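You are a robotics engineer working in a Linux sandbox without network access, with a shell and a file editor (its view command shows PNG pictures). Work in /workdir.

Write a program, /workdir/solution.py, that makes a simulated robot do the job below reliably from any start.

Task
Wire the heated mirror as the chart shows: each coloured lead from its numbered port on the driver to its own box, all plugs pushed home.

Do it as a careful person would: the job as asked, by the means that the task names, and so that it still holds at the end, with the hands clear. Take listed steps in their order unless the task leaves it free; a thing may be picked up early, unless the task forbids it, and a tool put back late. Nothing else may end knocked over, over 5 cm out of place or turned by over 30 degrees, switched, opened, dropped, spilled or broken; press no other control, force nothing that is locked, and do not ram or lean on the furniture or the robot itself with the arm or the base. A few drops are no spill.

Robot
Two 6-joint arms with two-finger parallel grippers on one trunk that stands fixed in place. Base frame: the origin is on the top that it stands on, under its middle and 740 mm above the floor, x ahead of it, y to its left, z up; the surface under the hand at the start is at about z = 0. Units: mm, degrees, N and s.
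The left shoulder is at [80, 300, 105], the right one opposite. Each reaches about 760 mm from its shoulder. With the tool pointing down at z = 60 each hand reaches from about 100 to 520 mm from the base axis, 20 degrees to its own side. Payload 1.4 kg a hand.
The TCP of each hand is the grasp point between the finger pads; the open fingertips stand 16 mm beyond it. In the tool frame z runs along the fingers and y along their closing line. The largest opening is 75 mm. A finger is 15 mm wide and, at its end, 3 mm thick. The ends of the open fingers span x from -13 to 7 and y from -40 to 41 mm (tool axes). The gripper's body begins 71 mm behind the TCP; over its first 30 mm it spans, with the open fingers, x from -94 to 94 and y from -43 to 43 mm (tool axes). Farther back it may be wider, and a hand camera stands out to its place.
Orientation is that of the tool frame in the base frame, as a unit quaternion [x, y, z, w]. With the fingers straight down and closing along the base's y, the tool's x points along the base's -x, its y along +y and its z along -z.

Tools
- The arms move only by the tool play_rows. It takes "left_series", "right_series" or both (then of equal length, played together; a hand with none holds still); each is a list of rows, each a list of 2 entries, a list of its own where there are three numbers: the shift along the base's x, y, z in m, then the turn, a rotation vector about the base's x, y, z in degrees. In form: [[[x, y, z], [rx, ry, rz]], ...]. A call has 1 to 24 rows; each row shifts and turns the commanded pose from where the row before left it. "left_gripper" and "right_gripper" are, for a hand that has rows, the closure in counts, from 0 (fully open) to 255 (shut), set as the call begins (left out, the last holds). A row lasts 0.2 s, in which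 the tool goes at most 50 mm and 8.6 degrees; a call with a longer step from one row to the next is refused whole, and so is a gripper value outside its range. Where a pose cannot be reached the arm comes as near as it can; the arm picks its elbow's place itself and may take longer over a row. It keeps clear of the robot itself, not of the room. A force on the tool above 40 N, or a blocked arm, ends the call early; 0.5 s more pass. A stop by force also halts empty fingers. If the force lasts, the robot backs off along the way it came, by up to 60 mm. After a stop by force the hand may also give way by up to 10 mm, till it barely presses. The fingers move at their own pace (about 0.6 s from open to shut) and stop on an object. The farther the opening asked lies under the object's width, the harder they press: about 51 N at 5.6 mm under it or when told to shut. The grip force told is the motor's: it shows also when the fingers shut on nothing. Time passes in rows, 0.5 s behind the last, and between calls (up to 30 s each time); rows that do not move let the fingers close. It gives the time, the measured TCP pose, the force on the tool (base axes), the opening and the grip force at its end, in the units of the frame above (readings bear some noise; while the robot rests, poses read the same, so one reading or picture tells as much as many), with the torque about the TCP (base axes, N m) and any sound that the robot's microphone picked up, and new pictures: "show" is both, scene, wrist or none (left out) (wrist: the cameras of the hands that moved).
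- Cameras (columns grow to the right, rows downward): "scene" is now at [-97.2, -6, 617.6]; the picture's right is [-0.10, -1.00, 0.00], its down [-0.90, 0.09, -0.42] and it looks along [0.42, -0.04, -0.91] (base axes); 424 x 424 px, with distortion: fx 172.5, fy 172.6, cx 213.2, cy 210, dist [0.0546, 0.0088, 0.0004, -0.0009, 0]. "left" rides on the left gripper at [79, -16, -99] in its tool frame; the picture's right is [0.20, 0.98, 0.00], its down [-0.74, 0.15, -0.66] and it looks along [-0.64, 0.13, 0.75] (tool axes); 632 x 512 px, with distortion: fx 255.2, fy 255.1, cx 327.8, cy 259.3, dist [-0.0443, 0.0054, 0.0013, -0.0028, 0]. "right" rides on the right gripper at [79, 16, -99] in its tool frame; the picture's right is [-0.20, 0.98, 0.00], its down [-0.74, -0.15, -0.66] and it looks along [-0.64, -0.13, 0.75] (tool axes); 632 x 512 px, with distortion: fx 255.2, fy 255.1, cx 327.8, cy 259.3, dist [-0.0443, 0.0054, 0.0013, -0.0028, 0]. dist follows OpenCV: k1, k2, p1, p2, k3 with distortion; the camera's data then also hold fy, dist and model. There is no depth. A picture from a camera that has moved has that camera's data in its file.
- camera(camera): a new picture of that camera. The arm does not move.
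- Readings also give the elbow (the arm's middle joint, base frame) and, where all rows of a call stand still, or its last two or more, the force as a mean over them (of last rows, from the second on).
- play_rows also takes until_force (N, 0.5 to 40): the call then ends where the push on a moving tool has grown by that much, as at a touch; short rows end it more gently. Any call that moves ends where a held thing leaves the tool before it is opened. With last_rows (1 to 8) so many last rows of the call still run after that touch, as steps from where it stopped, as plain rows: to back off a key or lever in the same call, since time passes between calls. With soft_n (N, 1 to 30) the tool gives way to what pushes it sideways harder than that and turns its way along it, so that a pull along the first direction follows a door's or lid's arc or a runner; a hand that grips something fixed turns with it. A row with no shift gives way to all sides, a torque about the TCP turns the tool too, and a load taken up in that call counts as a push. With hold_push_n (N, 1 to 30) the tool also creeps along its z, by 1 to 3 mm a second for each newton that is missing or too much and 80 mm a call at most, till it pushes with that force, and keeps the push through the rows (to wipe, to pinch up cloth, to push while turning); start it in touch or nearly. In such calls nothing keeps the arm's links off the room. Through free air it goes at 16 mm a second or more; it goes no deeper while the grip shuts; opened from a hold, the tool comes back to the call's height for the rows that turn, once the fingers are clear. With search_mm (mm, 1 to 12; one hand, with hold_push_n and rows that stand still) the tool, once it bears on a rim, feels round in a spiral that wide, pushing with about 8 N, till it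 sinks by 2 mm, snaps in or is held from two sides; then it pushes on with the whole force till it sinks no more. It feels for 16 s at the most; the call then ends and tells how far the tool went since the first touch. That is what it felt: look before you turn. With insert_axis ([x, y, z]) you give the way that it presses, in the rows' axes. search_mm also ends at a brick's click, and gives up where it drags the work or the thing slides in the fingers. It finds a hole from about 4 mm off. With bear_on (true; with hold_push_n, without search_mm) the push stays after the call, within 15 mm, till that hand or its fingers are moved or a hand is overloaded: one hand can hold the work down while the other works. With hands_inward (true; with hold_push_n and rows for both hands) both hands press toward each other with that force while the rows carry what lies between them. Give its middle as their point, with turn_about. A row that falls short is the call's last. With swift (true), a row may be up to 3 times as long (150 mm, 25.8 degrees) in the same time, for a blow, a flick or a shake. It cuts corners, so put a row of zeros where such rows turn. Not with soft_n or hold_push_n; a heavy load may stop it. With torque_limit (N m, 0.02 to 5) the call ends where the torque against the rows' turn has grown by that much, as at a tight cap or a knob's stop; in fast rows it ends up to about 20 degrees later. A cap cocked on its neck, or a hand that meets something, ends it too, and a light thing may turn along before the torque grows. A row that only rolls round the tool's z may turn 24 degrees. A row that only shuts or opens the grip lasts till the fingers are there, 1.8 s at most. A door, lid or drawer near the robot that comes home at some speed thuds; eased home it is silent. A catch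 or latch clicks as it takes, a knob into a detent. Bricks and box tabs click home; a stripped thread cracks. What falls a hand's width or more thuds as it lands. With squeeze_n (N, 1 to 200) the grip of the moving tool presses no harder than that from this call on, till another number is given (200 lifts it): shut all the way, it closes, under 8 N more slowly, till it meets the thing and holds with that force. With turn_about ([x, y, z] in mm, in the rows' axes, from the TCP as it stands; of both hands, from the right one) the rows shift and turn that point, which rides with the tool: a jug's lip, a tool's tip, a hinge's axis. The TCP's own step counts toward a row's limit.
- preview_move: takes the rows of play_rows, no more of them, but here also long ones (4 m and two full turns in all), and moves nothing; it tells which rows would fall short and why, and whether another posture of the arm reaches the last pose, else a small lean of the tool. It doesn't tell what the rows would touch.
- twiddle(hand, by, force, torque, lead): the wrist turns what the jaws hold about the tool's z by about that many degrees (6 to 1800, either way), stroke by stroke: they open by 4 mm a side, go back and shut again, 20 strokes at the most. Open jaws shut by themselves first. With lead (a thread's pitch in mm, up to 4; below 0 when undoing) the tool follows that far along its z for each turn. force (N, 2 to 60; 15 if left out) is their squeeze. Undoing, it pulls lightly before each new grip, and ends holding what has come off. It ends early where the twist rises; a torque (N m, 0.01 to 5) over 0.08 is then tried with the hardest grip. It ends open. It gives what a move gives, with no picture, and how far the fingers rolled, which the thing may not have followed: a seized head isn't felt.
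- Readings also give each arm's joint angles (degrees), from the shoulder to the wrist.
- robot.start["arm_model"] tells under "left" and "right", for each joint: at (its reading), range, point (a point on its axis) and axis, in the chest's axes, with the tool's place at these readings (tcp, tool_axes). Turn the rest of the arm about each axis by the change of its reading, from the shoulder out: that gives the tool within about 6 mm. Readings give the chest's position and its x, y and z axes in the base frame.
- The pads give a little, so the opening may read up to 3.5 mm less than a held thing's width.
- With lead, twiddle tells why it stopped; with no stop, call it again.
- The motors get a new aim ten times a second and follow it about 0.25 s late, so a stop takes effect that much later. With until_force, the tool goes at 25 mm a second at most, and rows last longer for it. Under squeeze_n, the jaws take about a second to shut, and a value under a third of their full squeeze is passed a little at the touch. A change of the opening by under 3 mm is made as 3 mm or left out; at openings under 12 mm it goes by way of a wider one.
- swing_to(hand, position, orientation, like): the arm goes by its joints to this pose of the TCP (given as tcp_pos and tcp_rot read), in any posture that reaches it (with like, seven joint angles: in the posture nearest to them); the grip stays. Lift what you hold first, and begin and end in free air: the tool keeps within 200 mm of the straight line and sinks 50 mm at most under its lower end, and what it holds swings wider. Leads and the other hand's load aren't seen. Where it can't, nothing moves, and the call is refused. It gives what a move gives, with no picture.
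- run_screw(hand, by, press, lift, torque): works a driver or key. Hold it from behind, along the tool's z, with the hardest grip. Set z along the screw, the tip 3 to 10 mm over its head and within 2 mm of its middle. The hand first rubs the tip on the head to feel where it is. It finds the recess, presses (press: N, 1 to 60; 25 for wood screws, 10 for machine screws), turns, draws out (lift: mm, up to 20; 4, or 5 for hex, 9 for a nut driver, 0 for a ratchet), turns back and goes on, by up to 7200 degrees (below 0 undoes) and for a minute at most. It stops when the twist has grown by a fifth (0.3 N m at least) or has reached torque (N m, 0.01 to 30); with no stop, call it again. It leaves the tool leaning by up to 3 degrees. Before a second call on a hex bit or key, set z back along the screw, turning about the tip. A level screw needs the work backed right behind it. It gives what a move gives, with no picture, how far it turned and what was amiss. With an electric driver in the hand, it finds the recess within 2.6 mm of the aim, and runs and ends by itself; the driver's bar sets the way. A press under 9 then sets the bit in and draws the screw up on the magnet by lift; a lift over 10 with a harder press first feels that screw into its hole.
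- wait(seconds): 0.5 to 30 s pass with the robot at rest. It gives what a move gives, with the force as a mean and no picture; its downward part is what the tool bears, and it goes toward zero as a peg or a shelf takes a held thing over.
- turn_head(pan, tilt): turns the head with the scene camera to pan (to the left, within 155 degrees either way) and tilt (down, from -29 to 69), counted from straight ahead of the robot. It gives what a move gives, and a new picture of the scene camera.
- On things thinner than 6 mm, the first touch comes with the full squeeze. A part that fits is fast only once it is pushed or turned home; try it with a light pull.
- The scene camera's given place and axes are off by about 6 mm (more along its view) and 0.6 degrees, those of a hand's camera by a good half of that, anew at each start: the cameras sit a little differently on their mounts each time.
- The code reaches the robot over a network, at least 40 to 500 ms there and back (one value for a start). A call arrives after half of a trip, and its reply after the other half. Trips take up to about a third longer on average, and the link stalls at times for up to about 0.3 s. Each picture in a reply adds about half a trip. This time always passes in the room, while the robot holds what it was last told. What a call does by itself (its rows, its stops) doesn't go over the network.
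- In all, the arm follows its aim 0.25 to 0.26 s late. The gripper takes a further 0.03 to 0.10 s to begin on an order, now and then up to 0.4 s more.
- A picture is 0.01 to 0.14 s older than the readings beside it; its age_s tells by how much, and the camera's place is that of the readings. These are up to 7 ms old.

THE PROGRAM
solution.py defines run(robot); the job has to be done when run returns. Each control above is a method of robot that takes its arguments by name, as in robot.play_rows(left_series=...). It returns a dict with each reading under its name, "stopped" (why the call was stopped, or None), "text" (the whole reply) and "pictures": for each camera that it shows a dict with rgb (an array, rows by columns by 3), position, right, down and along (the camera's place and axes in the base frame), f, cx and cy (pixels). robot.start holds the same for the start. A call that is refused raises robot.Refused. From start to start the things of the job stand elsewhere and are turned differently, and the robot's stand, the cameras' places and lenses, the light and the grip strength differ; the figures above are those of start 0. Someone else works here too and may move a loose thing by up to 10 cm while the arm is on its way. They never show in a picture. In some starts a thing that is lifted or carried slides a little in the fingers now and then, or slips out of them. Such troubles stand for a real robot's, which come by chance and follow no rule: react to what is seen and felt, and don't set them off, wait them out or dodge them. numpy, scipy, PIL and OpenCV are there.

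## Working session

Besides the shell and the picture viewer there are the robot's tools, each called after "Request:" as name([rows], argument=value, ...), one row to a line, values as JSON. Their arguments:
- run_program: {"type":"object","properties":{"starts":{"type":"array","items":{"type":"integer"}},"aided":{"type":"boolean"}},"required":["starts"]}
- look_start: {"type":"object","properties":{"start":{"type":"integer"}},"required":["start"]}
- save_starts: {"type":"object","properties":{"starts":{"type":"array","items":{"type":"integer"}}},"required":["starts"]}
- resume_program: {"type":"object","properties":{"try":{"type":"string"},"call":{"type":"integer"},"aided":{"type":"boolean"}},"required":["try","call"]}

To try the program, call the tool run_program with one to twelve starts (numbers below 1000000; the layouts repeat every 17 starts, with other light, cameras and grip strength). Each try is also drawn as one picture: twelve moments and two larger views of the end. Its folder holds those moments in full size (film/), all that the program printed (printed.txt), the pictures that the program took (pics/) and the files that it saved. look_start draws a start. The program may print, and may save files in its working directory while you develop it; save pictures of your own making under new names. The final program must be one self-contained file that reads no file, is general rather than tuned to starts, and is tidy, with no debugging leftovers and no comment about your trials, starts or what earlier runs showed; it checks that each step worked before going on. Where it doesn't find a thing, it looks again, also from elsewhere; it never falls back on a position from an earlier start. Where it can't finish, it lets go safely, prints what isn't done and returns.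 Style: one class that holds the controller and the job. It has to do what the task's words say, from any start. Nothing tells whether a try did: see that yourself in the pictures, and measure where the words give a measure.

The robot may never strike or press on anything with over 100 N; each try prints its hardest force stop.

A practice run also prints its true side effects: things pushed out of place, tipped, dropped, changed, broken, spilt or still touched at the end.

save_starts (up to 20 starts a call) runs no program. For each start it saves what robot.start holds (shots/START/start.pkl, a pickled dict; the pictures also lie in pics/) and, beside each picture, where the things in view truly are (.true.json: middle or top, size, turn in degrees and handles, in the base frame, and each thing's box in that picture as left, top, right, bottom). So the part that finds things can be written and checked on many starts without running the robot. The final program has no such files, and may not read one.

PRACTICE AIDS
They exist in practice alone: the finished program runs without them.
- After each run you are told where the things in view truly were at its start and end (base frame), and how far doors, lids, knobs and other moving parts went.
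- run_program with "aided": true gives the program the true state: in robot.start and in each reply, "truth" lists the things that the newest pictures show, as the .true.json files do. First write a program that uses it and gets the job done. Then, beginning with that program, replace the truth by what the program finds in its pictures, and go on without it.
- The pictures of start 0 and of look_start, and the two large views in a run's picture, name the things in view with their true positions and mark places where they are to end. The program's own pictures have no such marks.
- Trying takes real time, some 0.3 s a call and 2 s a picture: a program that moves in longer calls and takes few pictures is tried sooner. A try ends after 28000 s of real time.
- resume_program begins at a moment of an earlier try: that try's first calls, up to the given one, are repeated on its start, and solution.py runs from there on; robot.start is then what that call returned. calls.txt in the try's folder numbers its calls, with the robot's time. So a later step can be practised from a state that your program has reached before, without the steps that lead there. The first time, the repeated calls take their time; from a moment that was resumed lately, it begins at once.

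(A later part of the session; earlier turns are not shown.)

```bash
cd /workdir && wc -l part_a.py part_b.py dev.py && cat mk.sh && cat p1.py && cat part_a.py | sed -n 1,420p
```

```text
  674 part_a.py
 1008 part_b.py
  109 dev.py
 1791 total
#!/bin/bash
cat part_a.py part_b.py dev.py "$@" > solution.py
python3 -c "import ast;ast.parse(open('solution.py').read())"
import re
def sub(s,old,new):
    assert s.count(old)==1,(s.count(old),old[:70]);return s.replace(old,new)
def between(s,start,end,new):
    assert s.count(start)==1,(s.count(start),start);i=s.index(start);j=s.index(end,i+1);return s[:i]+new+s[j:]
"""Wires the heated mirror as its chart shows.

Each plug is carried onto the mirror, laid down and taken again until a hand holds it the right way round
for its socket. The hand's camera then measures the mirror and the held plug and steers the pin into the hole.
Units: mm, degrees, N. Poses are 4 x 4 matrices.
"""
from collections import Counter
from itertools import product
from types import SimpleNamespace

import cv2
import numpy as np
from numpy.linalg import inv, norm
from scipy.optimize import linear_sum_assignment
from scipy.sparse.csgraph import connected_components, dijkstra
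from scipy.spatial import ConvexHull, cKDTree
from scipy.spatial.transform import Rotation

# The mirror in its own frame: origin on the table under its middle, x toward the driver, z up.
GLASS_Z, BOX_TOP, BOARD_Z = 12.0, 53.0, 8.0
GLASS_HALF = (139.0, 199.0)
PAD = (-110.0, 20.0, 100.0)
TRACE_FIRST, TRACE_PITCH, TRACE_WIDTH, TRACE_TURN = 6.7, 12.97, 3.75, 87.85
BOXES = np.array([[[77.8, -90, GLASS_Z], [123.5, 90, 53]],
                  [[80, 132, GLASS_Z], [116, 178, 53]], [[80, -178, GLASS_Z], [116, -132, 53]],
                  [[-107, 129.5, GLASS_Z], [-63, 179, 53]], [[-107, -179, GLASS_Z], [-63, -129.5, 53]]])
SOCKET_Z = 33.0
# Mouth (x, y), heading of a pin going in, radius of the hole.
SOCKETS = {'1': (77.8, 63, 0, 2.9), '2': (77.8, 21, 0, 2.0), '3': (77.8, -21, 0, 2.9), '4': (77.8, -63, 0, 2.9),
           'LAMP A': (80, 155, 0, 2.9), 'LAMP B': (80, -155, 0, 2.9),
           'HEATER': (-85, 129.5, 90, 2.9), 'SENSOR': (-85, -129.5, -90, 2.0)}

# A plug in its own frame: origin in the middle of its body, x along the pin.
BODY = np.array([14.0, 6.5, 6.5])
PIN_LENGTH = {'yellow': 9.5, 'red': 9.5, 'green': 9.5, 'blue': 13.5}
COLOURS = tuple(PIN_LENGTH)


def frame(rotation=None, place=(0, 0, 0)):
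    pose = np.eye(4)
    if rotation is not None:
        pose[:3, :3] = rotation
    pose[:3, 3] = place
    return pose


def shifted(x=0.0, y=0.0, z=0.0):
    return frame(None, (x, y, z))


def turned(x=0.0, y=0.0, z=0.0):
    """The turn with this rotation vector."""
    return frame(cv2.Rodrigues(np.radians([x, y, z]).astype(float))[0])


def spun(axis, angles):
    """Turns about the x (0), y (1) or z (2) axis, for one angle or a stack of them."""
    first, second = (axis + 1) % 3, (axis + 2) % 3
    poses = np.tile(np.eye(4), (*np.shape(angles), 1, 1))
    poses[..., first, first] = poses[..., second, second] = np.cos(np.radians(angles))
    poses[..., second, first] = np.sin(np.radians(angles))
    poses[..., first, second] = -poses[..., second, first]
    return poses


def flat_pose(x, y, z, heading):
    return shifted(x, y, z) @ turned(z=heading)


def turn_of(pose):
    return Rotation.from_matrix(pose[:3, :3]).as_rotvec(degrees=True)


def heading_of(vector):
    return np.degrees(np.arctan2(vector[1], vector[0]))


def wrapped(angle):
    return (angle + 180) % 360 - 180


def moved(pose, points):
    return np.asarray(points, float) @ pose[:3, :3].T + pose[:3, 3]


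def points_of(poses, points):
    """Points given in each of a stack of poses."""
    return np.einsum('...ij,kj->...ki', poses[..., :3, :3], np.array(points, float)) + poses[..., None, :3, 3]


def unrolled(pose):
    """The pose turned about its x axis till its y axis lies level."""
    return flat_pose(*pose[:3, 3], heading_of(pose[:, 0])) @ turned(y=-np.degrees(np.arcsin(pose[2, 0])))


def socket_pose(name):
    x, y, heading, _ = SOCKETS[name]
    return flat_pose(x, y, SOCKET_Z, heading)


def box_corners(low, high):
    return np.array(list(product(*zip(low, high))), float)


def hidden(solids, points, eye):
    """Which points the convex solids, each given by its faces' equations, hide from eye."""
    covered = np.zeros(len(points), bool)
    for faces in solids:
        outside, rate = points @ faces[:, :3].T + faces[:, 3], (eye - points) @ faces[:, :3].T
        crossing = -outside / np.where(np.abs(rate) < 1e-9, 1e-9, rate)
        enter, leave = np.where(rate < 0, crossing, 0).max(1), np.where(rate < 0, 1, crossing).min(1)
        covered |= leave > np.maximum(enter, 0)
    return covered


# ---------------------------------------------------------------- arms

SIDES = {'left': 1, 'right': -1}
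OTHER = {'left': 'right', 'right': 'left'}
UPPER_ARM, FOREARM, FOREARM_BEND, WRIST_LINK = 264.0, 252.2, 13.76, 74.0
WRIST_TO_TCP = np.array([44.0, 0.0, 166.2])
JOINT_STIFFNESS = np.array([70.0, 70, 70, 11.5, 11.5, 11.5])  # N m per radian
JOINT_LIMITS = np.array([[-130, -80, 35, -88, -80, -118], [130, 110, 170, 88, 80, 118]])
# The room that the robot keeps round its right arm, as balls on the links: link, x, y, z, radius.
ARM_BALLS = np.array([(0, -21, 0, -21, 67), (0, -6, 0, -126, 44), (0, -6, 0, -230, 51), (0, -10, 0, -277, 55),
                      (1, -43, 0, 168, 52), (1, -31, 0, 125, 37), (1, -80, 0, 52, 88), (2, 40, 0, 63, 33),
                      (2, 6, 0, -4, 50), (3, 2, 0, 64, 36), (3, 4, 0, 5, 38), (4, -16, 0, -119, 20),
                      (4, -40, 0, -70, 20), (4, -8, 0, -10, 15), (4, 95, 28, -115, 8)]
                     + [(4, x, side * y, z, radius) for side in (1, -1) for x, y, z, radius in (
                         (2, 43, 9, 4), (-25, 48, -2, 1), (6, 67, -62, 2), (-33, 72, -59, 0), (-77, 69, -53, 1),
                         (-99, 54, -61, 2), (64, 24, -108, 4))])
HAND_BALLS = ARM_BALLS[ARM_BALLS[:, 0] == 4, 1:]
# The arms' bases and their plates, the head's mast and its foot, as upright slabs at both sides:
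# x, y, half width along y, top, rounding.
ROBOT_PARTS = np.array([(60, 300, 0, 128, 60), (60, 300, 75, 42, 40), (5, 0, 0, 700, 15), (5, 0, 13, 38, 45)])


def arm_base(hand):
    return np.array([60.0, 300.0 * SIDES[hand], 105.0])


def links_of(hand, joints):
    """The poses of the arm's links from the elbow to the tool, for one set of joint angles or a stack of them."""
    heading, shoulder, bend, pitch, swing, roll = np.moveaxis(joints, -1, 0)
    elbow = shifted(*arm_base(hand)) @ spun(2, heading) @ shifted(20) @ spun(1, shoulder) @ shifted(z=UPPER_ARM)
    forearm = elbow @ spun(1, bend - FOREARM_BEND)
    wrist = forearm @ shifted(z=FOREARM) @ spun(1, pitch + FOREARM_BEND - 90)
    hub = wrist @ shifted(WRIST_LINK) @ spun(2, swing)
    return elbow, forearm, wrist, hub, hub @ spun(0, -roll) @ spun(1, 90) @ shifted(*WRIST_TO_TCP)


def tool_pose(hand, joints):
    return links_of(hand, joints)[-1]


def joints_for(hand, poses):
    """The inverse of tool_pose, for one pose or a stack of them."""
    axes = np.moveaxis(poses[..., :3, :3], (-2, -1), (0, 1))
    x, y, z = np.moveaxis(poses[..., :3, 3] - poses[..., :3, :3] @ WRIST_TO_TCP - arm_base(hand), -1, 0)
    heading = np.arctan2(y, x)
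    out = np.cos(heading) * axes[0] + np.sin(heading) * axes[1]
    across = np.cos(heading) * axes[1] - np.sin(heading) * axes[0]
    swing, dip = np.arcsin(np.clip(across[2], -1, 1)), np.arctan2(-axes[2, 2], out[2])
    along = np.cos(dip) * out[1] - np.sin(dip) * axes[2, 1]
    roll = np.arctan2(-np.sin(dip) * out[1] - np.cos(dip) * axes[2, 1],
                      np.cos(swing) * across[1] - np.sin(swing) * along)
    reach, rise = np.hypot(x, y) - 20 - WRIST_LINK * np.cos(dip), z + WRIST_LINK * np.sin(dip)
    span = np.hypot(reach, rise)
    lift = np.arccos(np.clip((UPPER_ARM ** 2 + span ** 2 - FOREARM ** 2) / (2 * UPPER_ARM * span), -1, 1))
    bend = np.arccos(np.clip((span ** 2 - UPPER_ARM ** 2 - FOREARM ** 2) / (2 * UPPER_ARM * FOREARM), -1, 1))
    shoulder, elbow = np.arctan2(reach, rise) - lift, bend + np.radians(FOREARM_BEND)
    return np.degrees(np.stack([heading, shoulder, elbow, dip - shoulder - elbow + np.pi / 2, swing, roll], -1))


def loaded(hand, joints, point, force):
    """The joints' aims at which the soft arm stays as it is and puts a pure force on a point of the tool."""
    nudged = joints[..., None, :] + np.r_[np.zeros((1, 6)), np.eye(6) / 10]
    places = points_of(tool_pose(hand, nudged), [point])[..., 0, :]
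    levers = (places[..., 1:, :] - places[..., :1, :]) / np.radians(0.1) / 1000
    return joints + np.degrees((levers * force[..., None, :]).sum(-1) / JOINT_STIFFNESS)


def room_in(joints):
    """How many degrees each joint keeps from its limits."""
    return np.minimum(joints - JOINT_LIMITS[0], JOINT_LIMITS[1] - joints)


def arm_balls(hand, joints):
    """The centres of the balls round the arm."""
    return np.concatenate([points_of(link, ARM_BALLS[ARM_BALLS[:, 0] == index, 1:4] * (1, -SIDES[hand], 1))
                           for index, link in enumerate(links_of(hand, joints))], -2)


def arm_clearance(balls, other):
    """How far two arms keep from each other, given the centres of their balls."""
    apart = norm(balls[..., :, None, :] - other[..., None, :, :], axis=-1)
    return (apart - ARM_BALLS[:, 4:] - ARM_BALLS[:, 4]).min((-2, -1))


def body_clearance(hand, tools):
    """How far the hand keeps from the robot's fixed parts at these poses."""
    x, y, z = np.moveaxis(points_of(tools, HAND_BALLS[:, :3] * (1, -SIDES[hand], 1)), -1, 0)[..., None]
    middle_x, middle_y, half, top, rounding = ROBOT_PARTS.T
    outside = np.maximum([np.abs(x - middle_x), np.abs(np.abs(y) - middle_y) - half, z - top], 0)
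    return (norm(outside, axis=0) - rounding - HAND_BALLS[:, 3:]).min((-2, -1))


# ---------------------------------------------------------------- pictures

def make_view(picture):
    """A picture with its lens and its read pose, white-balanced."""
    rgb = cv2.GaussianBlur(picture['rgb'].astype(np.float32), (0, 0), 0.6) + 4
    some = rgb[::4, ::4].reshape(-1, 3)
    some = some[(some[:, 1] > 70) & (some.max(1) < 245)]
    chroma = np.log(some / some[:, 1:2])
    grey = np.array([0.08, 0, -0.12])
    for width in (0.16, 0.1):
        near = norm(chroma - grey, axis=1) < width
        if near.sum() > 200:
            grey = np.median(chroma[near], axis=0)
    axes = Rotation.from_matrix(np.array([picture['right'], picture['down'], picture['along']]).T).as_matrix()
    return SimpleNamespace(rgb=rgb / np.exp(grey).astype(np.float32), pose=frame(axes, picture['position']),
                           f=np.array([picture['f'], picture.get('fy', picture['f'])]),
                           c=np.array([picture['cx'], picture['cy']]),
                           dist=np.array(picture.get('dist', np.zeros(5)), float), masks={}, blinds=[])


def project(view, points):
    """Pixels of points given in the camera's frame."""
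    depth = np.maximum(points[..., 2], 1e-3)
    x, y = points[..., 0] / depth, points[..., 1] / depth
    r = np.minimum(x * x + y * y, 5)
    k1, k2, p1, p2, k3 = view.dist
    gain = 1 + r * (k1 + r * (k2 + r * k3))
    bent = [x * gain + 2 * p1 * x * y + p2 * (r + 2 * x * x), y * gain + p1 * (r + 2 * y * y) + 2 * p2 * x * y]
    return np.clip(np.stack(bent, -1) * view.f + view.c, -3000, 3000)


def rays_of(view, camera, pixels):
    matrix = np.array([[view.f[0], 0, view.c[0]], [0, view.f[1], view.c[1]], [0, 0, 1]])
    flat = cv2.undistortPoints(np.array(pixels, float).reshape(-1, 1, 2), matrix, view.dist).reshape(-1, 2)
    return np.c_[flat, np.ones(len(flat))] @ camera[:3, :3].T


def on_plane(view, camera, pixels, height):
    """Where the rays of these pixels meet a level plane; nan for rays that do not go down."""
    rays = rays_of(view, camera, pixels)
    drop = np.where(rays[:, 2] < -0.15, rays[:, 2], np.nan)
    return camera[:3, 3] + rays * ((height - camera[2, 3]) / drop)[:, None]


def sample(image, pixels, outside=0.0):
    pixels = np.asarray(pixels, np.float32)
    grid = pixels if pixels.ndim == 3 else pixels[None]
    values = cv2.remap(image, grid[..., 0], grid[..., 1], cv2.INTER_LINEAR, borderValue=(outside,) * 3)
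    return values if pixels.ndim == 3 else values[0]


def colour_mask(view, colour):
    """How much each pixel has a lead's colour, 0 to 1. Grey, wood and copper give 0."""
    if colour not in view.masks:
        a, b = np.log(view.rgb[..., 0] / view.rgb[..., 1]), np.log(view.rgb[..., 2] / view.rgb[..., 1])
        off_wood = 0.8 * a + 0.6 * b
        amount = {'red': np.minimum(off_wood / 0.7, (0.35 - b) / 0.2),
                  'green': np.minimum(-a / 0.55, (0.15 - b) / 0.45),
                  'yellow': np.minimum(-off_wood / 0.38, (a + 0.25) / 0.25),
                  'blue': np.minimum(b / 0.45, (0.1 - a) / 0.35)}[colour]
        lit = np.clip((view.rgb.max(2) - 22) / 20, 0, 1)
        view.masks[colour] = np.clip((amount - 0.15) / 0.7, 0, 1) * lit
    return view.masks[colour]


def colour_strength(view, colour):
    """A lead's colour as a linear mix of the channels, so that its edges lie true whatever is behind them."""
    mix = {'red': (0.46, -1, 0.54), 'blue': (-0.4, -0.6, 1)}.get(colour, (-0.46, 1, -0.54))
    return np.maximum(view.rgb @ np.array(mix, np.float32), 0)


# ---------------------------------------------------------------- fitting outlines to pictures
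# An outline has a row for each edge sample: point, direction of the edge, direction in which the image
# rises across it, and the image's channel.

def edge_samples(start, end, rising, channel, count):
    start, end = np.array(start, float), np.array(end, float)
    along = (end - start) / norm(end - start)
    return [[*(start + part * (end - start)), *along, *rising, channel] for part in (np.arange(count) + 0.5) / count]


def rounded_box_outline(low, high, fillet, eye, spacing):
    """The silhouette of a box with rounded edges as seen from eye."""
    low, high = np.array(low) + fillet, np.array(high) - fillet
    parts = []
    for axis in range(3):
        first, second = (axis + 1) % 3, (axis + 2) % 3
        count = int(np.ceil((high[axis] - low[axis]) / spacing))
        for a, b in ((-1, -1), (-1, 1), (1, -1), (1, 1)):
            points = np.zeros((count, 3))
            points[:, axis] = low[axis] + (np.arange(count) + 0.5) / count * (high[axis] - low[axis])
            points[:, first], points[:, second] = (high if a > 0 else low)[first], (high if b > 0 else low)[second]
            out = np.zeros(3)
            out[first], out[second] = eye[second] - points[0, second], points[0, first] - eye[first]
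            out *= np.sign(out[first] * a + out[second] * b) / (norm(out) + 1e-9)
            if min(out[first] * a, out[second] * b) > 0:
                parts.append(np.c_[points + fillet * out, np.tile([*np.eye(3)[axis], *-out, 0], (count, 1))])
    return np.concatenate(parts) if parts else np.zeros((0, 10))


def find_edges(view, image, outline, pose, reach):
    """Seeks each sample's edge within reach pixels. Gives the points, their pixels, normals and weights."""
    seen = moved(pose, outline[:, :3])
    pixels = project(view, seen)
    along = project(view, seen + outline[:, 3:6] @ pose[:3, :3].T) - pixels
    rising = project(view, seen + outline[:, 6:9] @ pose[:3, :3].T) - pixels
    normals = along[:, ::-1] * [-1, 1] / (norm(along, axis=1)[:, None] + 1e-9)
    spread = (normals * rising).sum(1)
    inside = ((pixels > 4) & (pixels < np.array(image.shape[1::-1]) - 5)).all(1)
    use = inside & (seen[:, 2] > 30) & (np.abs(spread) > 0.12)
    if not use.any():
        return np.zeros((0, 3)), np.zeros((0, 2)), np.zeros((0, 2)), np.zeros(0)
    pixels, normals = pixels[use], normals[use] * np.sign(spread[use])[:, None]
    steps = np.arange(-reach - 1.5, reach + 1.6, 0.5)
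    rows = np.arange(len(pixels))
    profile = sample(image, pixels[:, None] + steps[None, :, None] * normals[:, None])
    if profile.ndim == 3:
        profile = profile[rows, :, outline[use, 9].astype(int)]
    slope = profile[:, 4:] - profile[:, :-4]
    before, middle, after, steps = slope[:, :-2], slope[:, 1:-1], slope[:, 2:], steps[3:-3]
    peaks = np.where((middle >= before) & (middle > after), middle, 0)
    best = (np.minimum(peaks, 0.3) * np.exp(-0.5 * (steps / reach) ** 2)).argmax(1)
    a, b, c = before[rows, best], middle[rows, best], after[rows, best]
    offset = steps[best] + 0.5 * np.clip(0.5 * (a - c) / np.minimum(a - 2 * b + c, -1e-6), -1, 1)
    weights = np.clip((peaks[rows, best] - 0.04) / 0.12, 0, 1)
    return outline[use, :3], pixels + offset[:, None] * normals, normals, weights


def fit_outline(view, image, outline, pose, reaches, doubt, anchor=None):
    """Moves a thing's pose in the camera's frame till its outline lies on the image's edges.

    doubt is how far (three shifts, three turns, in the thing's axes) it may lie from anchor.
    Gives the pose, its covariance, the number of samples that fit and their share of those in view.
    """
    anchor = pose if anchor is None else anchor
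    stiffness = 1 / np.r_[doubt[:3], np.radians(doubt[3:])] ** 2
    for reach in reaches:
        points, pixels, normals, weights = find_edges(view, image, outline, pose, reach)
        if len(points) < 6:
            return SimpleNamespace(pose=pose, covariance=np.diag(1 / stiffness), good=0.0, share=0.0)
        for _ in range(2):
            seen = moved(pose, points)
            miss = ((project(view, seen) - pixels) * normals).sum(1)
            scaled = normals * view.f / seen[:, 2:]
            pull = np.c_[scaled, -(scaled * seen[:, :2]).sum(1) / seen[:, 2]] @ pose[:3, :3]
            jacobian = np.c_[pull, np.cross(points, pull)]
            trust = weights / (1 + (miss / (0.5 * reach)) ** 2) ** 2 / (0.35 * reach) ** 2
            off = inv(anchor) @ pose
            off = np.r_[off[:3, 3], cv2.Rodrigues(off[:3, :3])[0].ravel()]
            step = -np.linalg.solve(jacobian.T @ (jacobian * trust[:, None]) + np.diag(stiffness),
                                    jacobian.T @ (trust * miss) + stiffness * off)
            pose = pose @ frame(cv2.Rodrigues(step[3:])[0], step[:3])
    fitting = weights * np.exp(-0.5 * miss ** 2)
    return SimpleNamespace(pose=pose, covariance=inv(jacobian.T @ (jacobian * fitting[:, None]) + np.diag(stiffness)),
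                           good=fitting.sum(), share=fitting.sum() / max(len(points), 12))


# ---------------------------------------------------------------- the gripper
# A finger in the tool's frame, with y counted outward from its pad.

FINGER_OUTLINE = np.array([(-29.8, 0.6, -15), (-17.1, -0.2, 0), (-7.4, 0, 11), (-4.3, 0, 14.1), (2.1, 0, 14.8),
                           (6.1, 2.5, 12.9), (6.4, 4.6, 0), (6.5, 6.8, -13), (6.9, 13.6, -30)])
FINGER_WAIST = [(-29, 0.2, -13), (-29, 7.5, -13), (10, 0.2, -13), (10, 7.5, -13)]
FINGER_PARTS = [np.array(FINGER_WAIST + [(-6, 0.2, 16.5), (-6, 3, 16.5), (6.5, 0.2, 16), (6.5, 3, 16)]),
                np.array(FINGER_WAIST + [(-50, 0.2, -60), (-50, 27, -60), (12, 0.2, -60), (12, 27, -60)])]
GRIPPER_BODY = box_corners((-200, -46, -200), (12, 46, -64))
FINGERTIP = np.array([-1.0, 0.0, 16.0])


def gripper_solids(tool, gap):
    parts = [(part + [0, gap / 2, 0]) * [1, side, 1] for part in FINGER_PARTS for side in (1, -1)]
    return [ConvexHull(moved(tool, part)).equations for part in parts + [GRIPPER_BODY]]


def fit_fingers(view, guess, gap):
    """Fits the tool's pose in its camera's frame to the open fingers."""
    rows = []
    for side in (1, -1):
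        points = (FINGER_OUTLINE + [0, gap / 2, 0]) * [1, side, 1]
        risings = [(-1, -side, 0.3)] * 3 + [(0, 0, 1)] + [(0, side, 0.2)] * 4
        for start, end, rising, count in zip(points, points[1:], risings, (10, 10, 5, 3, 3, 8, 6, 10)):
            rows += edge_samples(start, end, rising, 0, count)
    image, doubt = 0.7 * np.log(view.rgb.max(2) + 10), np.array([4, 4, 4, 0.35, 0.35, 0.35])
    fits = [fit_outline(view, image, np.array(rows), guess @ shifted(*offset), (9, 6, 4, 3, 2), doubt, guess)
            for offset in np.r_[np.zeros((1, 3)), 4 * np.eye(3), -4 * np.eye(3)]]
    return max(fits, key=lambda fit: fit.good)


# ---------------------------------------------------------------- the mirror

def mirror_markings():
    """The pad's border and traces, the holes and the glass's rim. Channel 0 is brightness, 1 is orangeness."""
    near, far, half = PAD
    z, w = GLASS_Z, TRACE_WIDTH / 2
    rows = edge_samples((far, -half, z), (far, half, z), (-1, 0, 0), 0, 30)
    rows += edge_samples((near, -half, z), (near, half, z), (1, 0, 0), 0, 30)
    for side in (1, -1):
        rows += edge_samples((near, side * half, z), (far, side * half, z), (0, -side, 0), 0, 26)
        rim_x, rim_y = side * GLASS_HALF[0], side * GLASS_HALF[1]
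        rows += edge_samples((rim_x, -190, z), (rim_x, 190, z), (side, 0, 0), 1, 20)
        rows += edge_samples((-130, rim_y, z + 2), (130, rim_y, z + 2), (0, side, 0), 1, 14)
        for index in range(9):
            x = TRACE_FIRST - index * TRACE_PITCH
            rows += edge_samples((x + side * w, -82, z), (x + side * w, 82, z), (-side, 0, 0), 1, 12)
            y = TRACE_TURN * (1 if index % 2 else -1) + side * w
            if index < 8:
                rows += edge_samples((x - 3, y, z), (x - TRACE_PITCH + 3, y, z), (0, -side, 0), 1, 2)
    for name, (_, _, _, radius) in SOCKETS.items():
        pose = socket_pose(name)
        for angle in np.arange(8) * np.pi / 4:
            out = pose[:3, :3] @ [0, np.cos(angle), np.sin(angle)]
            rows.append([*(pose[:3, 3] + radius * out), *np.cross(pose[:3, 0], out), *out, 0])
    return np.array(rows)
```

```bash
cd /workdir && sed -n 420,680p part_a.py
```

```text
    return np.array(rows)


MARKINGS = mirror_markings()
BOX_SOLIDS = [ConvexHull(box_corners(low + 1.2, high - 1.2)).equations for low, high in BOXES]


def box_solids(pose):
    """The mirror's boxes, if it is at this pose."""
    return [faces @ inv(pose) for faces in BOX_SOLIDS]


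def mirror_outline(view, pose):
    """The mirror's edges but for those that its boxes, the grippers or the leads cover."""
    eye = inv(pose)[:3, 3]
    boxes = np.concatenate([rounded_box_outline(low - [0, 0, 8], high, 3.0, eye, 12) for low, high in BOXES])
    outline = np.r_[MARKINGS, boxes[boxes[:, 2] > GLASS_Z + 3]]
    points = moved(pose, outline[:, :3])
    leads = cv2.dilate(np.max([colour_mask(view, colour) for colour in COLOURS], axis=0), np.ones((5, 5)))
    return outline[~hidden(BOX_SOLIDS, outline[:, :3], eye) & ~hidden(view.blinds, points, np.zeros(3))
                   & (sample(leads, project(view, points)) < 0.5)]


def mirror_image(view):
    red, blue = view.rgb[..., 0], view.rgb[..., 2]
    return np.dstack([np.log(view.rgb.mean(2) + 4), 2.5 * (red - blue) / (red + blue + 8)])


def fit_mirror(view, guess, spread):
    """Fits the mirror's pose in the camera's frame, sought up to spread mm round the guess; if far, also askew."""
    image, outline, doubt = mirror_image(view), mirror_outline(view, guess), np.array([25, 25, 15, 5, 5, 5])
    offsets = np.arange(-spread, spread + 0.1, 6.5)
    starts = [guess @ shifted(x, y) for x in offsets for y in offsets if x or y]
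    if spread > 20:
        trials = np.random.default_rng(0).normal(0, (3, 3, 3, 12, 12, 12), (450, 6))
        starts += [turned(*trial[:3]) @ shifted(*trial[3:]) @ guess for trial in trials]
    rough = [fit_outline(view, image, outline[::2], start, (8, 5, 3), doubt) for start in starts]
    starts = [guess] + [fit.pose for fit in sorted(rough, key=lambda fit: -fit.good)[:3]]
    fits = [fit_outline(view, image, outline, start, (6, 4, 3, 2), doubt) for start in starts]
    pose = max(fits, key=lambda fit: fit.good).pose
    return fit_outline(view, image, mirror_outline(view, pose), pose, (2, 1.5), doubt)


def spot_mirror(view):
    """The mirror's rough pose in the base frame, from a wide picture, and how well it matches, up to 1."""
    step = 5.0
    x, y = np.meshgrid(np.arange(-150, 760, step), np.arange(-760, 760, step), indexing='ij')
    rgb = sample(view.rgb, project(view, moved(inv(view.pose), np.dstack([x, y, np.full_like(x, GLASS_Z + 5)]))), 90)
    wood = np.clip((rgb[..., 0] - rgb[..., 2]) / (0.25 * (rgb[..., 0] + rgb[..., 2])), 0, 1)
    light = rgb.mean(2) / np.median(rgb.mean(2)[wood > 0.7])
    seen = np.dstack([wood, np.clip(light, 0.6, 1.3) * (1 - wood) + wood]).astype(np.float32)
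    offsets = np.arange(-280, 281, step)
    grid = np.dstack([*np.meshgrid(offsets, offsets, indexing='ij'), np.zeros((len(offsets),) * 2)])
    best = (0.0, None)
    for heading in range(-60, 61, 3):
        u, v, _ = np.moveaxis(moved(turned(z=-heading), grid), -1, 0)
        glass = (np.abs(u) < GLASS_HALF[0]) & (np.abs(v) < GLASS_HALF[1])
        white = (u > PAD[0]) & (u < PAD[1]) & (np.abs(v) < PAD[2])
        for low, high in BOXES:
            white |= (u > low[0]) & (u < high[0] + 20) & (v > low[1]) & (v < high[1])
        near = (np.abs(u) < GLASS_HALF[0] + 30) & (np.abs(v) < GLASS_HALF[1] + 30)
        template = np.dstack([~glass, np.where(white, 1.3, np.where(glass, 0.6, 1.0))]).astype(np.float32)
        template = (template - template[near].mean(0)) * near[..., None]
        match = cv2.matchTemplate(seen, template, cv2.TM_CCORR) / (template ** 2).sum()
        _, score, _, (column, row) = cv2.minMaxLoc(match)
        if score > best[0]:
            best = (score, np.array([x[row, 0] + 280, y[0, column] + 280, heading]))
    return best[1], best[0]


# ---------------------------------------------------------------- plugs

BODY_CORNERS = box_corners(0.4 - BODY, BODY - 0.4)
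ROUND = np.array([[0, np.cos(angle), np.sin(angle)] for angle in np.arange(8) * np.pi / 4])


def taper(start, end, start_radius, end_radius):
    return np.r_[ROUND * start_radius + [start, 0, 0], ROUND * end_radius + [end, 0, 0]]


TAIL = taper(-BODY[0], -BODY[0] - 20, 3.6, 1.9)


def covered(view, pose, solid, pixels, margin):
    """Which pixels lie within margin of a convex solid's picture."""
    hull = cv2.convexHull(project(view, moved(pose, solid)).astype(np.float32))
    return np.array([cv2.pointPolygonTest(hull, (float(u), float(v)), True) > -margin for u, v in pixels], bool)


def plug_outline(view, pose, colour):
    """The silhouette of a plug's body but for what its tail, its pin or the gripper covers."""
    outline = rounded_box_outline(0.45 - BODY, BODY - 0.45, 1.2, inv(pose)[:3, 3], 1.5)
    pixels = project(view, moved(pose, outline[:, :3]))
    unseen = covered(view, pose, TAIL, pixels, 1.0) | hidden(view.blinds, moved(pose, outline[:, :3]), np.zeros(3))
    if inv(pose)[0, 3] > BODY[0]:
        unseen |= covered(view, pose, taper(BODY[0], BODY[0] + PIN_LENGTH[colour], 2.7, 2.7), pixels, 1.0)
    return outline[~unseen]


def fit_plug(view, colour, guess, doubt, reaches=(5, 4, 3, 2, 1.5)):
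    """Fits a plug's pose in the camera's frame."""
    strength = colour_strength(view, colour)
    level = np.median(sample(strength, project(view, moved(guess, BODY_CORNERS * 0.4))))
    image = 0.4 * np.minimum(strength / max(level, 12), 1.5)
    doubt = np.array(doubt, float)
    rough = fit_outline(view, image, plug_outline(view, guess, colour), guess, reaches[:-2], doubt).pose
    return fit_outline(view, image, plug_outline(view, rough, colour), rough, reaches[-2:], doubt, guess)


def plug_likeness(view, colour, pose, slack):
    """How well a plug's shape at this pose matches the colour mask, and the best shift of it in pixels."""
    solids = [project(view, moved(pose, solid)) for solid in (BODY_CORNERS, TAIL)]
    pin = project(view, moved(pose, taper(BODY[0] + 2, BODY[0] + 12, 3, 3)))
    low = np.floor(np.concatenate(solids + [pin]).min(0)) - 4
    size = (np.ceil(np.concatenate(solids + [pin]).max(0)) + 4 - low).astype(int)
    if size.max() > 260:
        return -1.0, np.zeros(2)

    def drawn(points):
        corners = cv2.convexHull(np.round((points - low) * 8).astype(np.int32))
        return cv2.fillConvexPoly(np.zeros(size[::-1], np.uint8), corners, 255, cv2.LINE_8, 3) > 0

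    body, tail = drawn(solids[0]), drawn(solids[1])
    shape = body | tail
    rim = (cv2.dilate(body.astype(np.uint8), np.ones((7, 7))) > 0) | drawn(pin)
    template = (shape - 0.6 * (rim & ~shape)).astype(np.float32)
    patch = cv2.warpAffine(colour_mask(view, colour), np.array([[1, 0, slack - low[0]], [0, 1, slack - low[1]]]),
                           tuple(int(side) + 2 * slack for side in size))
    match = cv2.matchTemplate(patch, template, cv2.TM_CCORR)
    _, best, _, place = cv2.minMaxLoc(match)
    return (2 * best - shape.sum()) / body.sum(), np.array(place) - slack


def resting(view, pose, ground):
    """A plug's pose, moved along the line of sight till the plug rests on the ground."""
    eye, height = view.camera[:3, 3], ground + 1.3 + (BODY - 1.3) @ np.abs(pose[2, :3])
    return frame(pose[:3, :3], eye + (pose[:3, 3] - eye) * (height - eye[2]) / (pose[2, 3] - eye[2]))


def fit_lying(view, colour, guess, ground, doubt):
    """Fits a plug that rests on the ground, where its cord may have tipped or rolled it. Poses are in the base frame."""
    plugs = []
    for roll in (0, 30, -30):
        pose = unrolled(guess) @ turned(x=roll)
        for _ in range(3):
            pose = resting(view, pose if roll else unrolled(pose), ground)
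            fit = fit_plug(view, colour, inv(view.camera) @ pose, (8, 8, doubt, 15 if roll else 2, 6, 15))
            pose = view.camera @ fit.pose
        plugs.append(SimpleNamespace(pose=unrolled(resting(view, pose, ground) if roll else pose),
                                     share=fit.share - (0.05 if roll else 0),
                                     likeness=plug_likeness(view, colour, fit.pose, 1)[0]))
        if plugs[0].share > 0.75 and plugs[0].likeness > 0.5:
            break
    return max(plugs, key=lambda plug: plug.share + plug.likeness)


def find_plugs(view, colour, grounds):
    """The plugs of a colour that lie in view, best first.

    grounds(view, pixel) lists the heights of what may be under a plug there, each with how far it may be off.
    """
    camera, mask = view.camera, colour_mask(view, colour)
    depth = cv2.GaussianBlur(cv2.distanceTransform((mask > 0.5).astype(np.uint8), cv2.DIST_L2, 5), (0, 0), 1.0)
    rows, columns = np.nonzero((depth >= cv2.dilate(depth, np.ones((5, 5)))) & (depth > 1.8))
    if not len(rows):
        return []
    peaks = np.c_[columns, rows].astype(float)
    places = on_plane(view, camera, peaks, GLASS_Z + 4)
    distances = norm(places - camera[:3, 3], axis=1)
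    radii = depth[rows, columns] * moved(inv(camera), places)[:, 2] / view.f[0]
    order = [i for i in np.argsort(distances - 20 * radii) if 3.6 < radii[i] < 16 and distances[i] < 480]
    plugs, tried = [], []
    for index in order:
        if len(tried) >= 10 or any(norm(places[index] - other) < 12 for other in tried):
            continue
        tried.append(places[index])
        for ground, doubt in grounds(view, peaks[index]):
            place = on_plane(view, camera, peaks[index], ground + BODY[2])[0]
            slack = int(2 + 7 * view.f[0] / distances[index])
            tries = [(*plug_likeness(view, colour, inv(camera) @ flat_pose(*place, heading), slack), heading)
                     for heading in range(0, 360, 12)]
            likeness, offset, heading = max(tries, key=lambda item: item[0])
            if likeness > 0.05:
                place = on_plane(view, camera, peaks[index] + offset, ground + BODY[2])[0]
                plugs.append(fit_lying(view, colour, flat_pose(*place, heading), ground, doubt))
    plugs = sorted((plug for plug in plugs if plug.share > 0.5 and plug.likeness > 0.4),
                   key=lambda plug: -plug.share - plug.likeness)
    return [plug for i, plug in enumerate(plugs) if not any(in_line(view, plug.pose, other.pose) for other in plugs[:i])]


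def in_line(view, pose, other):
    """Whether two plugs' places are the same as seen from the camera."""
    eye = view.camera[:3, 3]
    return norm(np.cross(other[:3, 3] - eye, pose[:3, 3] - eye)) < 13 * norm(pose[:3, 3] - eye)


def spot_plugs(view, colour):
    """Rough places of small blobs of a colour within the arms' reach, from a wide picture, best first."""
    mask = colour_mask(view, colour)
    blobs = cv2.GaussianBlur(mask, (0, 0), 1.3) - 1.5 * cv2.GaussianBlur(mask, (0, 0), 6)
    rows, columns = np.nonzero((blobs >= cv2.dilate(blobs, np.ones((5, 5)))) & (blobs > 0.08))
    order = np.argsort(-blobs[rows, columns])
    places = on_plane(view, view.pose, np.c_[columns, rows][order], 15) if len(order) else []
    return [place[:2] for place in places if -50 < place[0] < 470 and abs(place[1]) < 850]


# ---------------------------------------------------------------- the chart
# It is drawn as a map of the mirror. Where the lines meet its labels, in port spacings to the right and down:

CHART_LABELS = {'LAMP A': (-3.8, 0), '1': (-1.5, 0), '2': (-0.5, 0), '3': (0.5, 0), '4': (1.5, 0), 'LAMP B': (3.8, 0),
                'HEATER': (-2.9, 4.3), 'SENSOR': (2.9, 4.3)}
LINE_TINTS = {'yellow': (0.24, -0.97), 'red': (1.0, 0.0), 'green': (-0.77, -0.64), 'blue': (-0.45, 0.89)}


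def drawn_lines(view, colour):
    """The two end pixels of each thin line of a colour on a white ground, longest first."""
    ground = cv2.medianBlur(np.clip(view.rgb, 0, 255).astype(np.uint8), 11).astype(np.float32) + 1
    white = (ground.min(2) > 0.8 * ground.max(2)) & (ground.min(2) > 60)
    tint = cv2.GaussianBlur(np.log(view.rgb / ground), (0, 0), 0.7)
    tint, shade = tint[..., ::2] - tint[..., 1:2], -tint.min(2)
    amount = tint @ np.array(LINE_TINTS[colour])
    drawn = (amount > 0.05) & (amount > 0.85 * norm(tint, axis=2)) & (shade > 0.08) & (amount > 0.25 * shade)
    points = np.argwhere(drawn & white)[:, ::-1]
    if len(points) < 12:
        return []
    tree = cKDTree(points)
    graph = tree.sparse_distance_matrix(tree, 9.0).tocsr()
    _, labels = connected_components(graph)
    lines = []
    for label in np.nonzero(np.bincount(labels) >= 20)[0]:
        ends = [np.argmax(labels == label)]
        for _ in range(2):
            lengths = np.where(labels == label, dijkstra(graph, indices=ends[-1]), 0)
            ends.append(lengths.argmax())
        lines.append((amount[points[labels == label, 1], points[labels == label, 0]].sum(), points[ends[1:]]))
    return [ends for _, ends in sorted(lines, key=lambda line: -line[0])[:5]]


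def read_chart(view):
    """Each colour's port and box, or None if no four lines in the picture fit the chart's labels."""
    names = list(CHART_LABELS)
    anchors = np.c_[list(CHART_LABELS.values()), np.ones(8)]
    best, wiring = 0.22, None
    for lines in product(*(drawn_lines(view, colour) for colour in COLOURS)):
        rays = rays_of(view, view.pose, np.concatenate(lines))
        ends = -rays[:, 1:] / (rays @ [0.95, 0, -0.3])[:, None]
        order = np.argsort(ends[:, 1])
        order = np.r_[sorted(order[:6], key=lambda i: ends[i, 0]), sorted(order[6:], key=lambda i: ends[i, 0])]
        mapping = np.linalg.lstsq(np.c_[ends[order], np.ones(8)], anchors, rcond=None)[0]
        miss = np.sqrt(((np.c_[ends[order], np.ones(8)] @ mapping - anchors) ** 2).sum(1).mean())
        joined = {colour: sorted(names[i] for i in np.nonzero(order // 2 == index)[0])
                  for index, colour in enumerate(COLOURS)}
        if miss < best and all(port.isdigit() and not box.isdigit() for port, box in joined.values()):
            best, wiring = miss, joined
    return wiring
```

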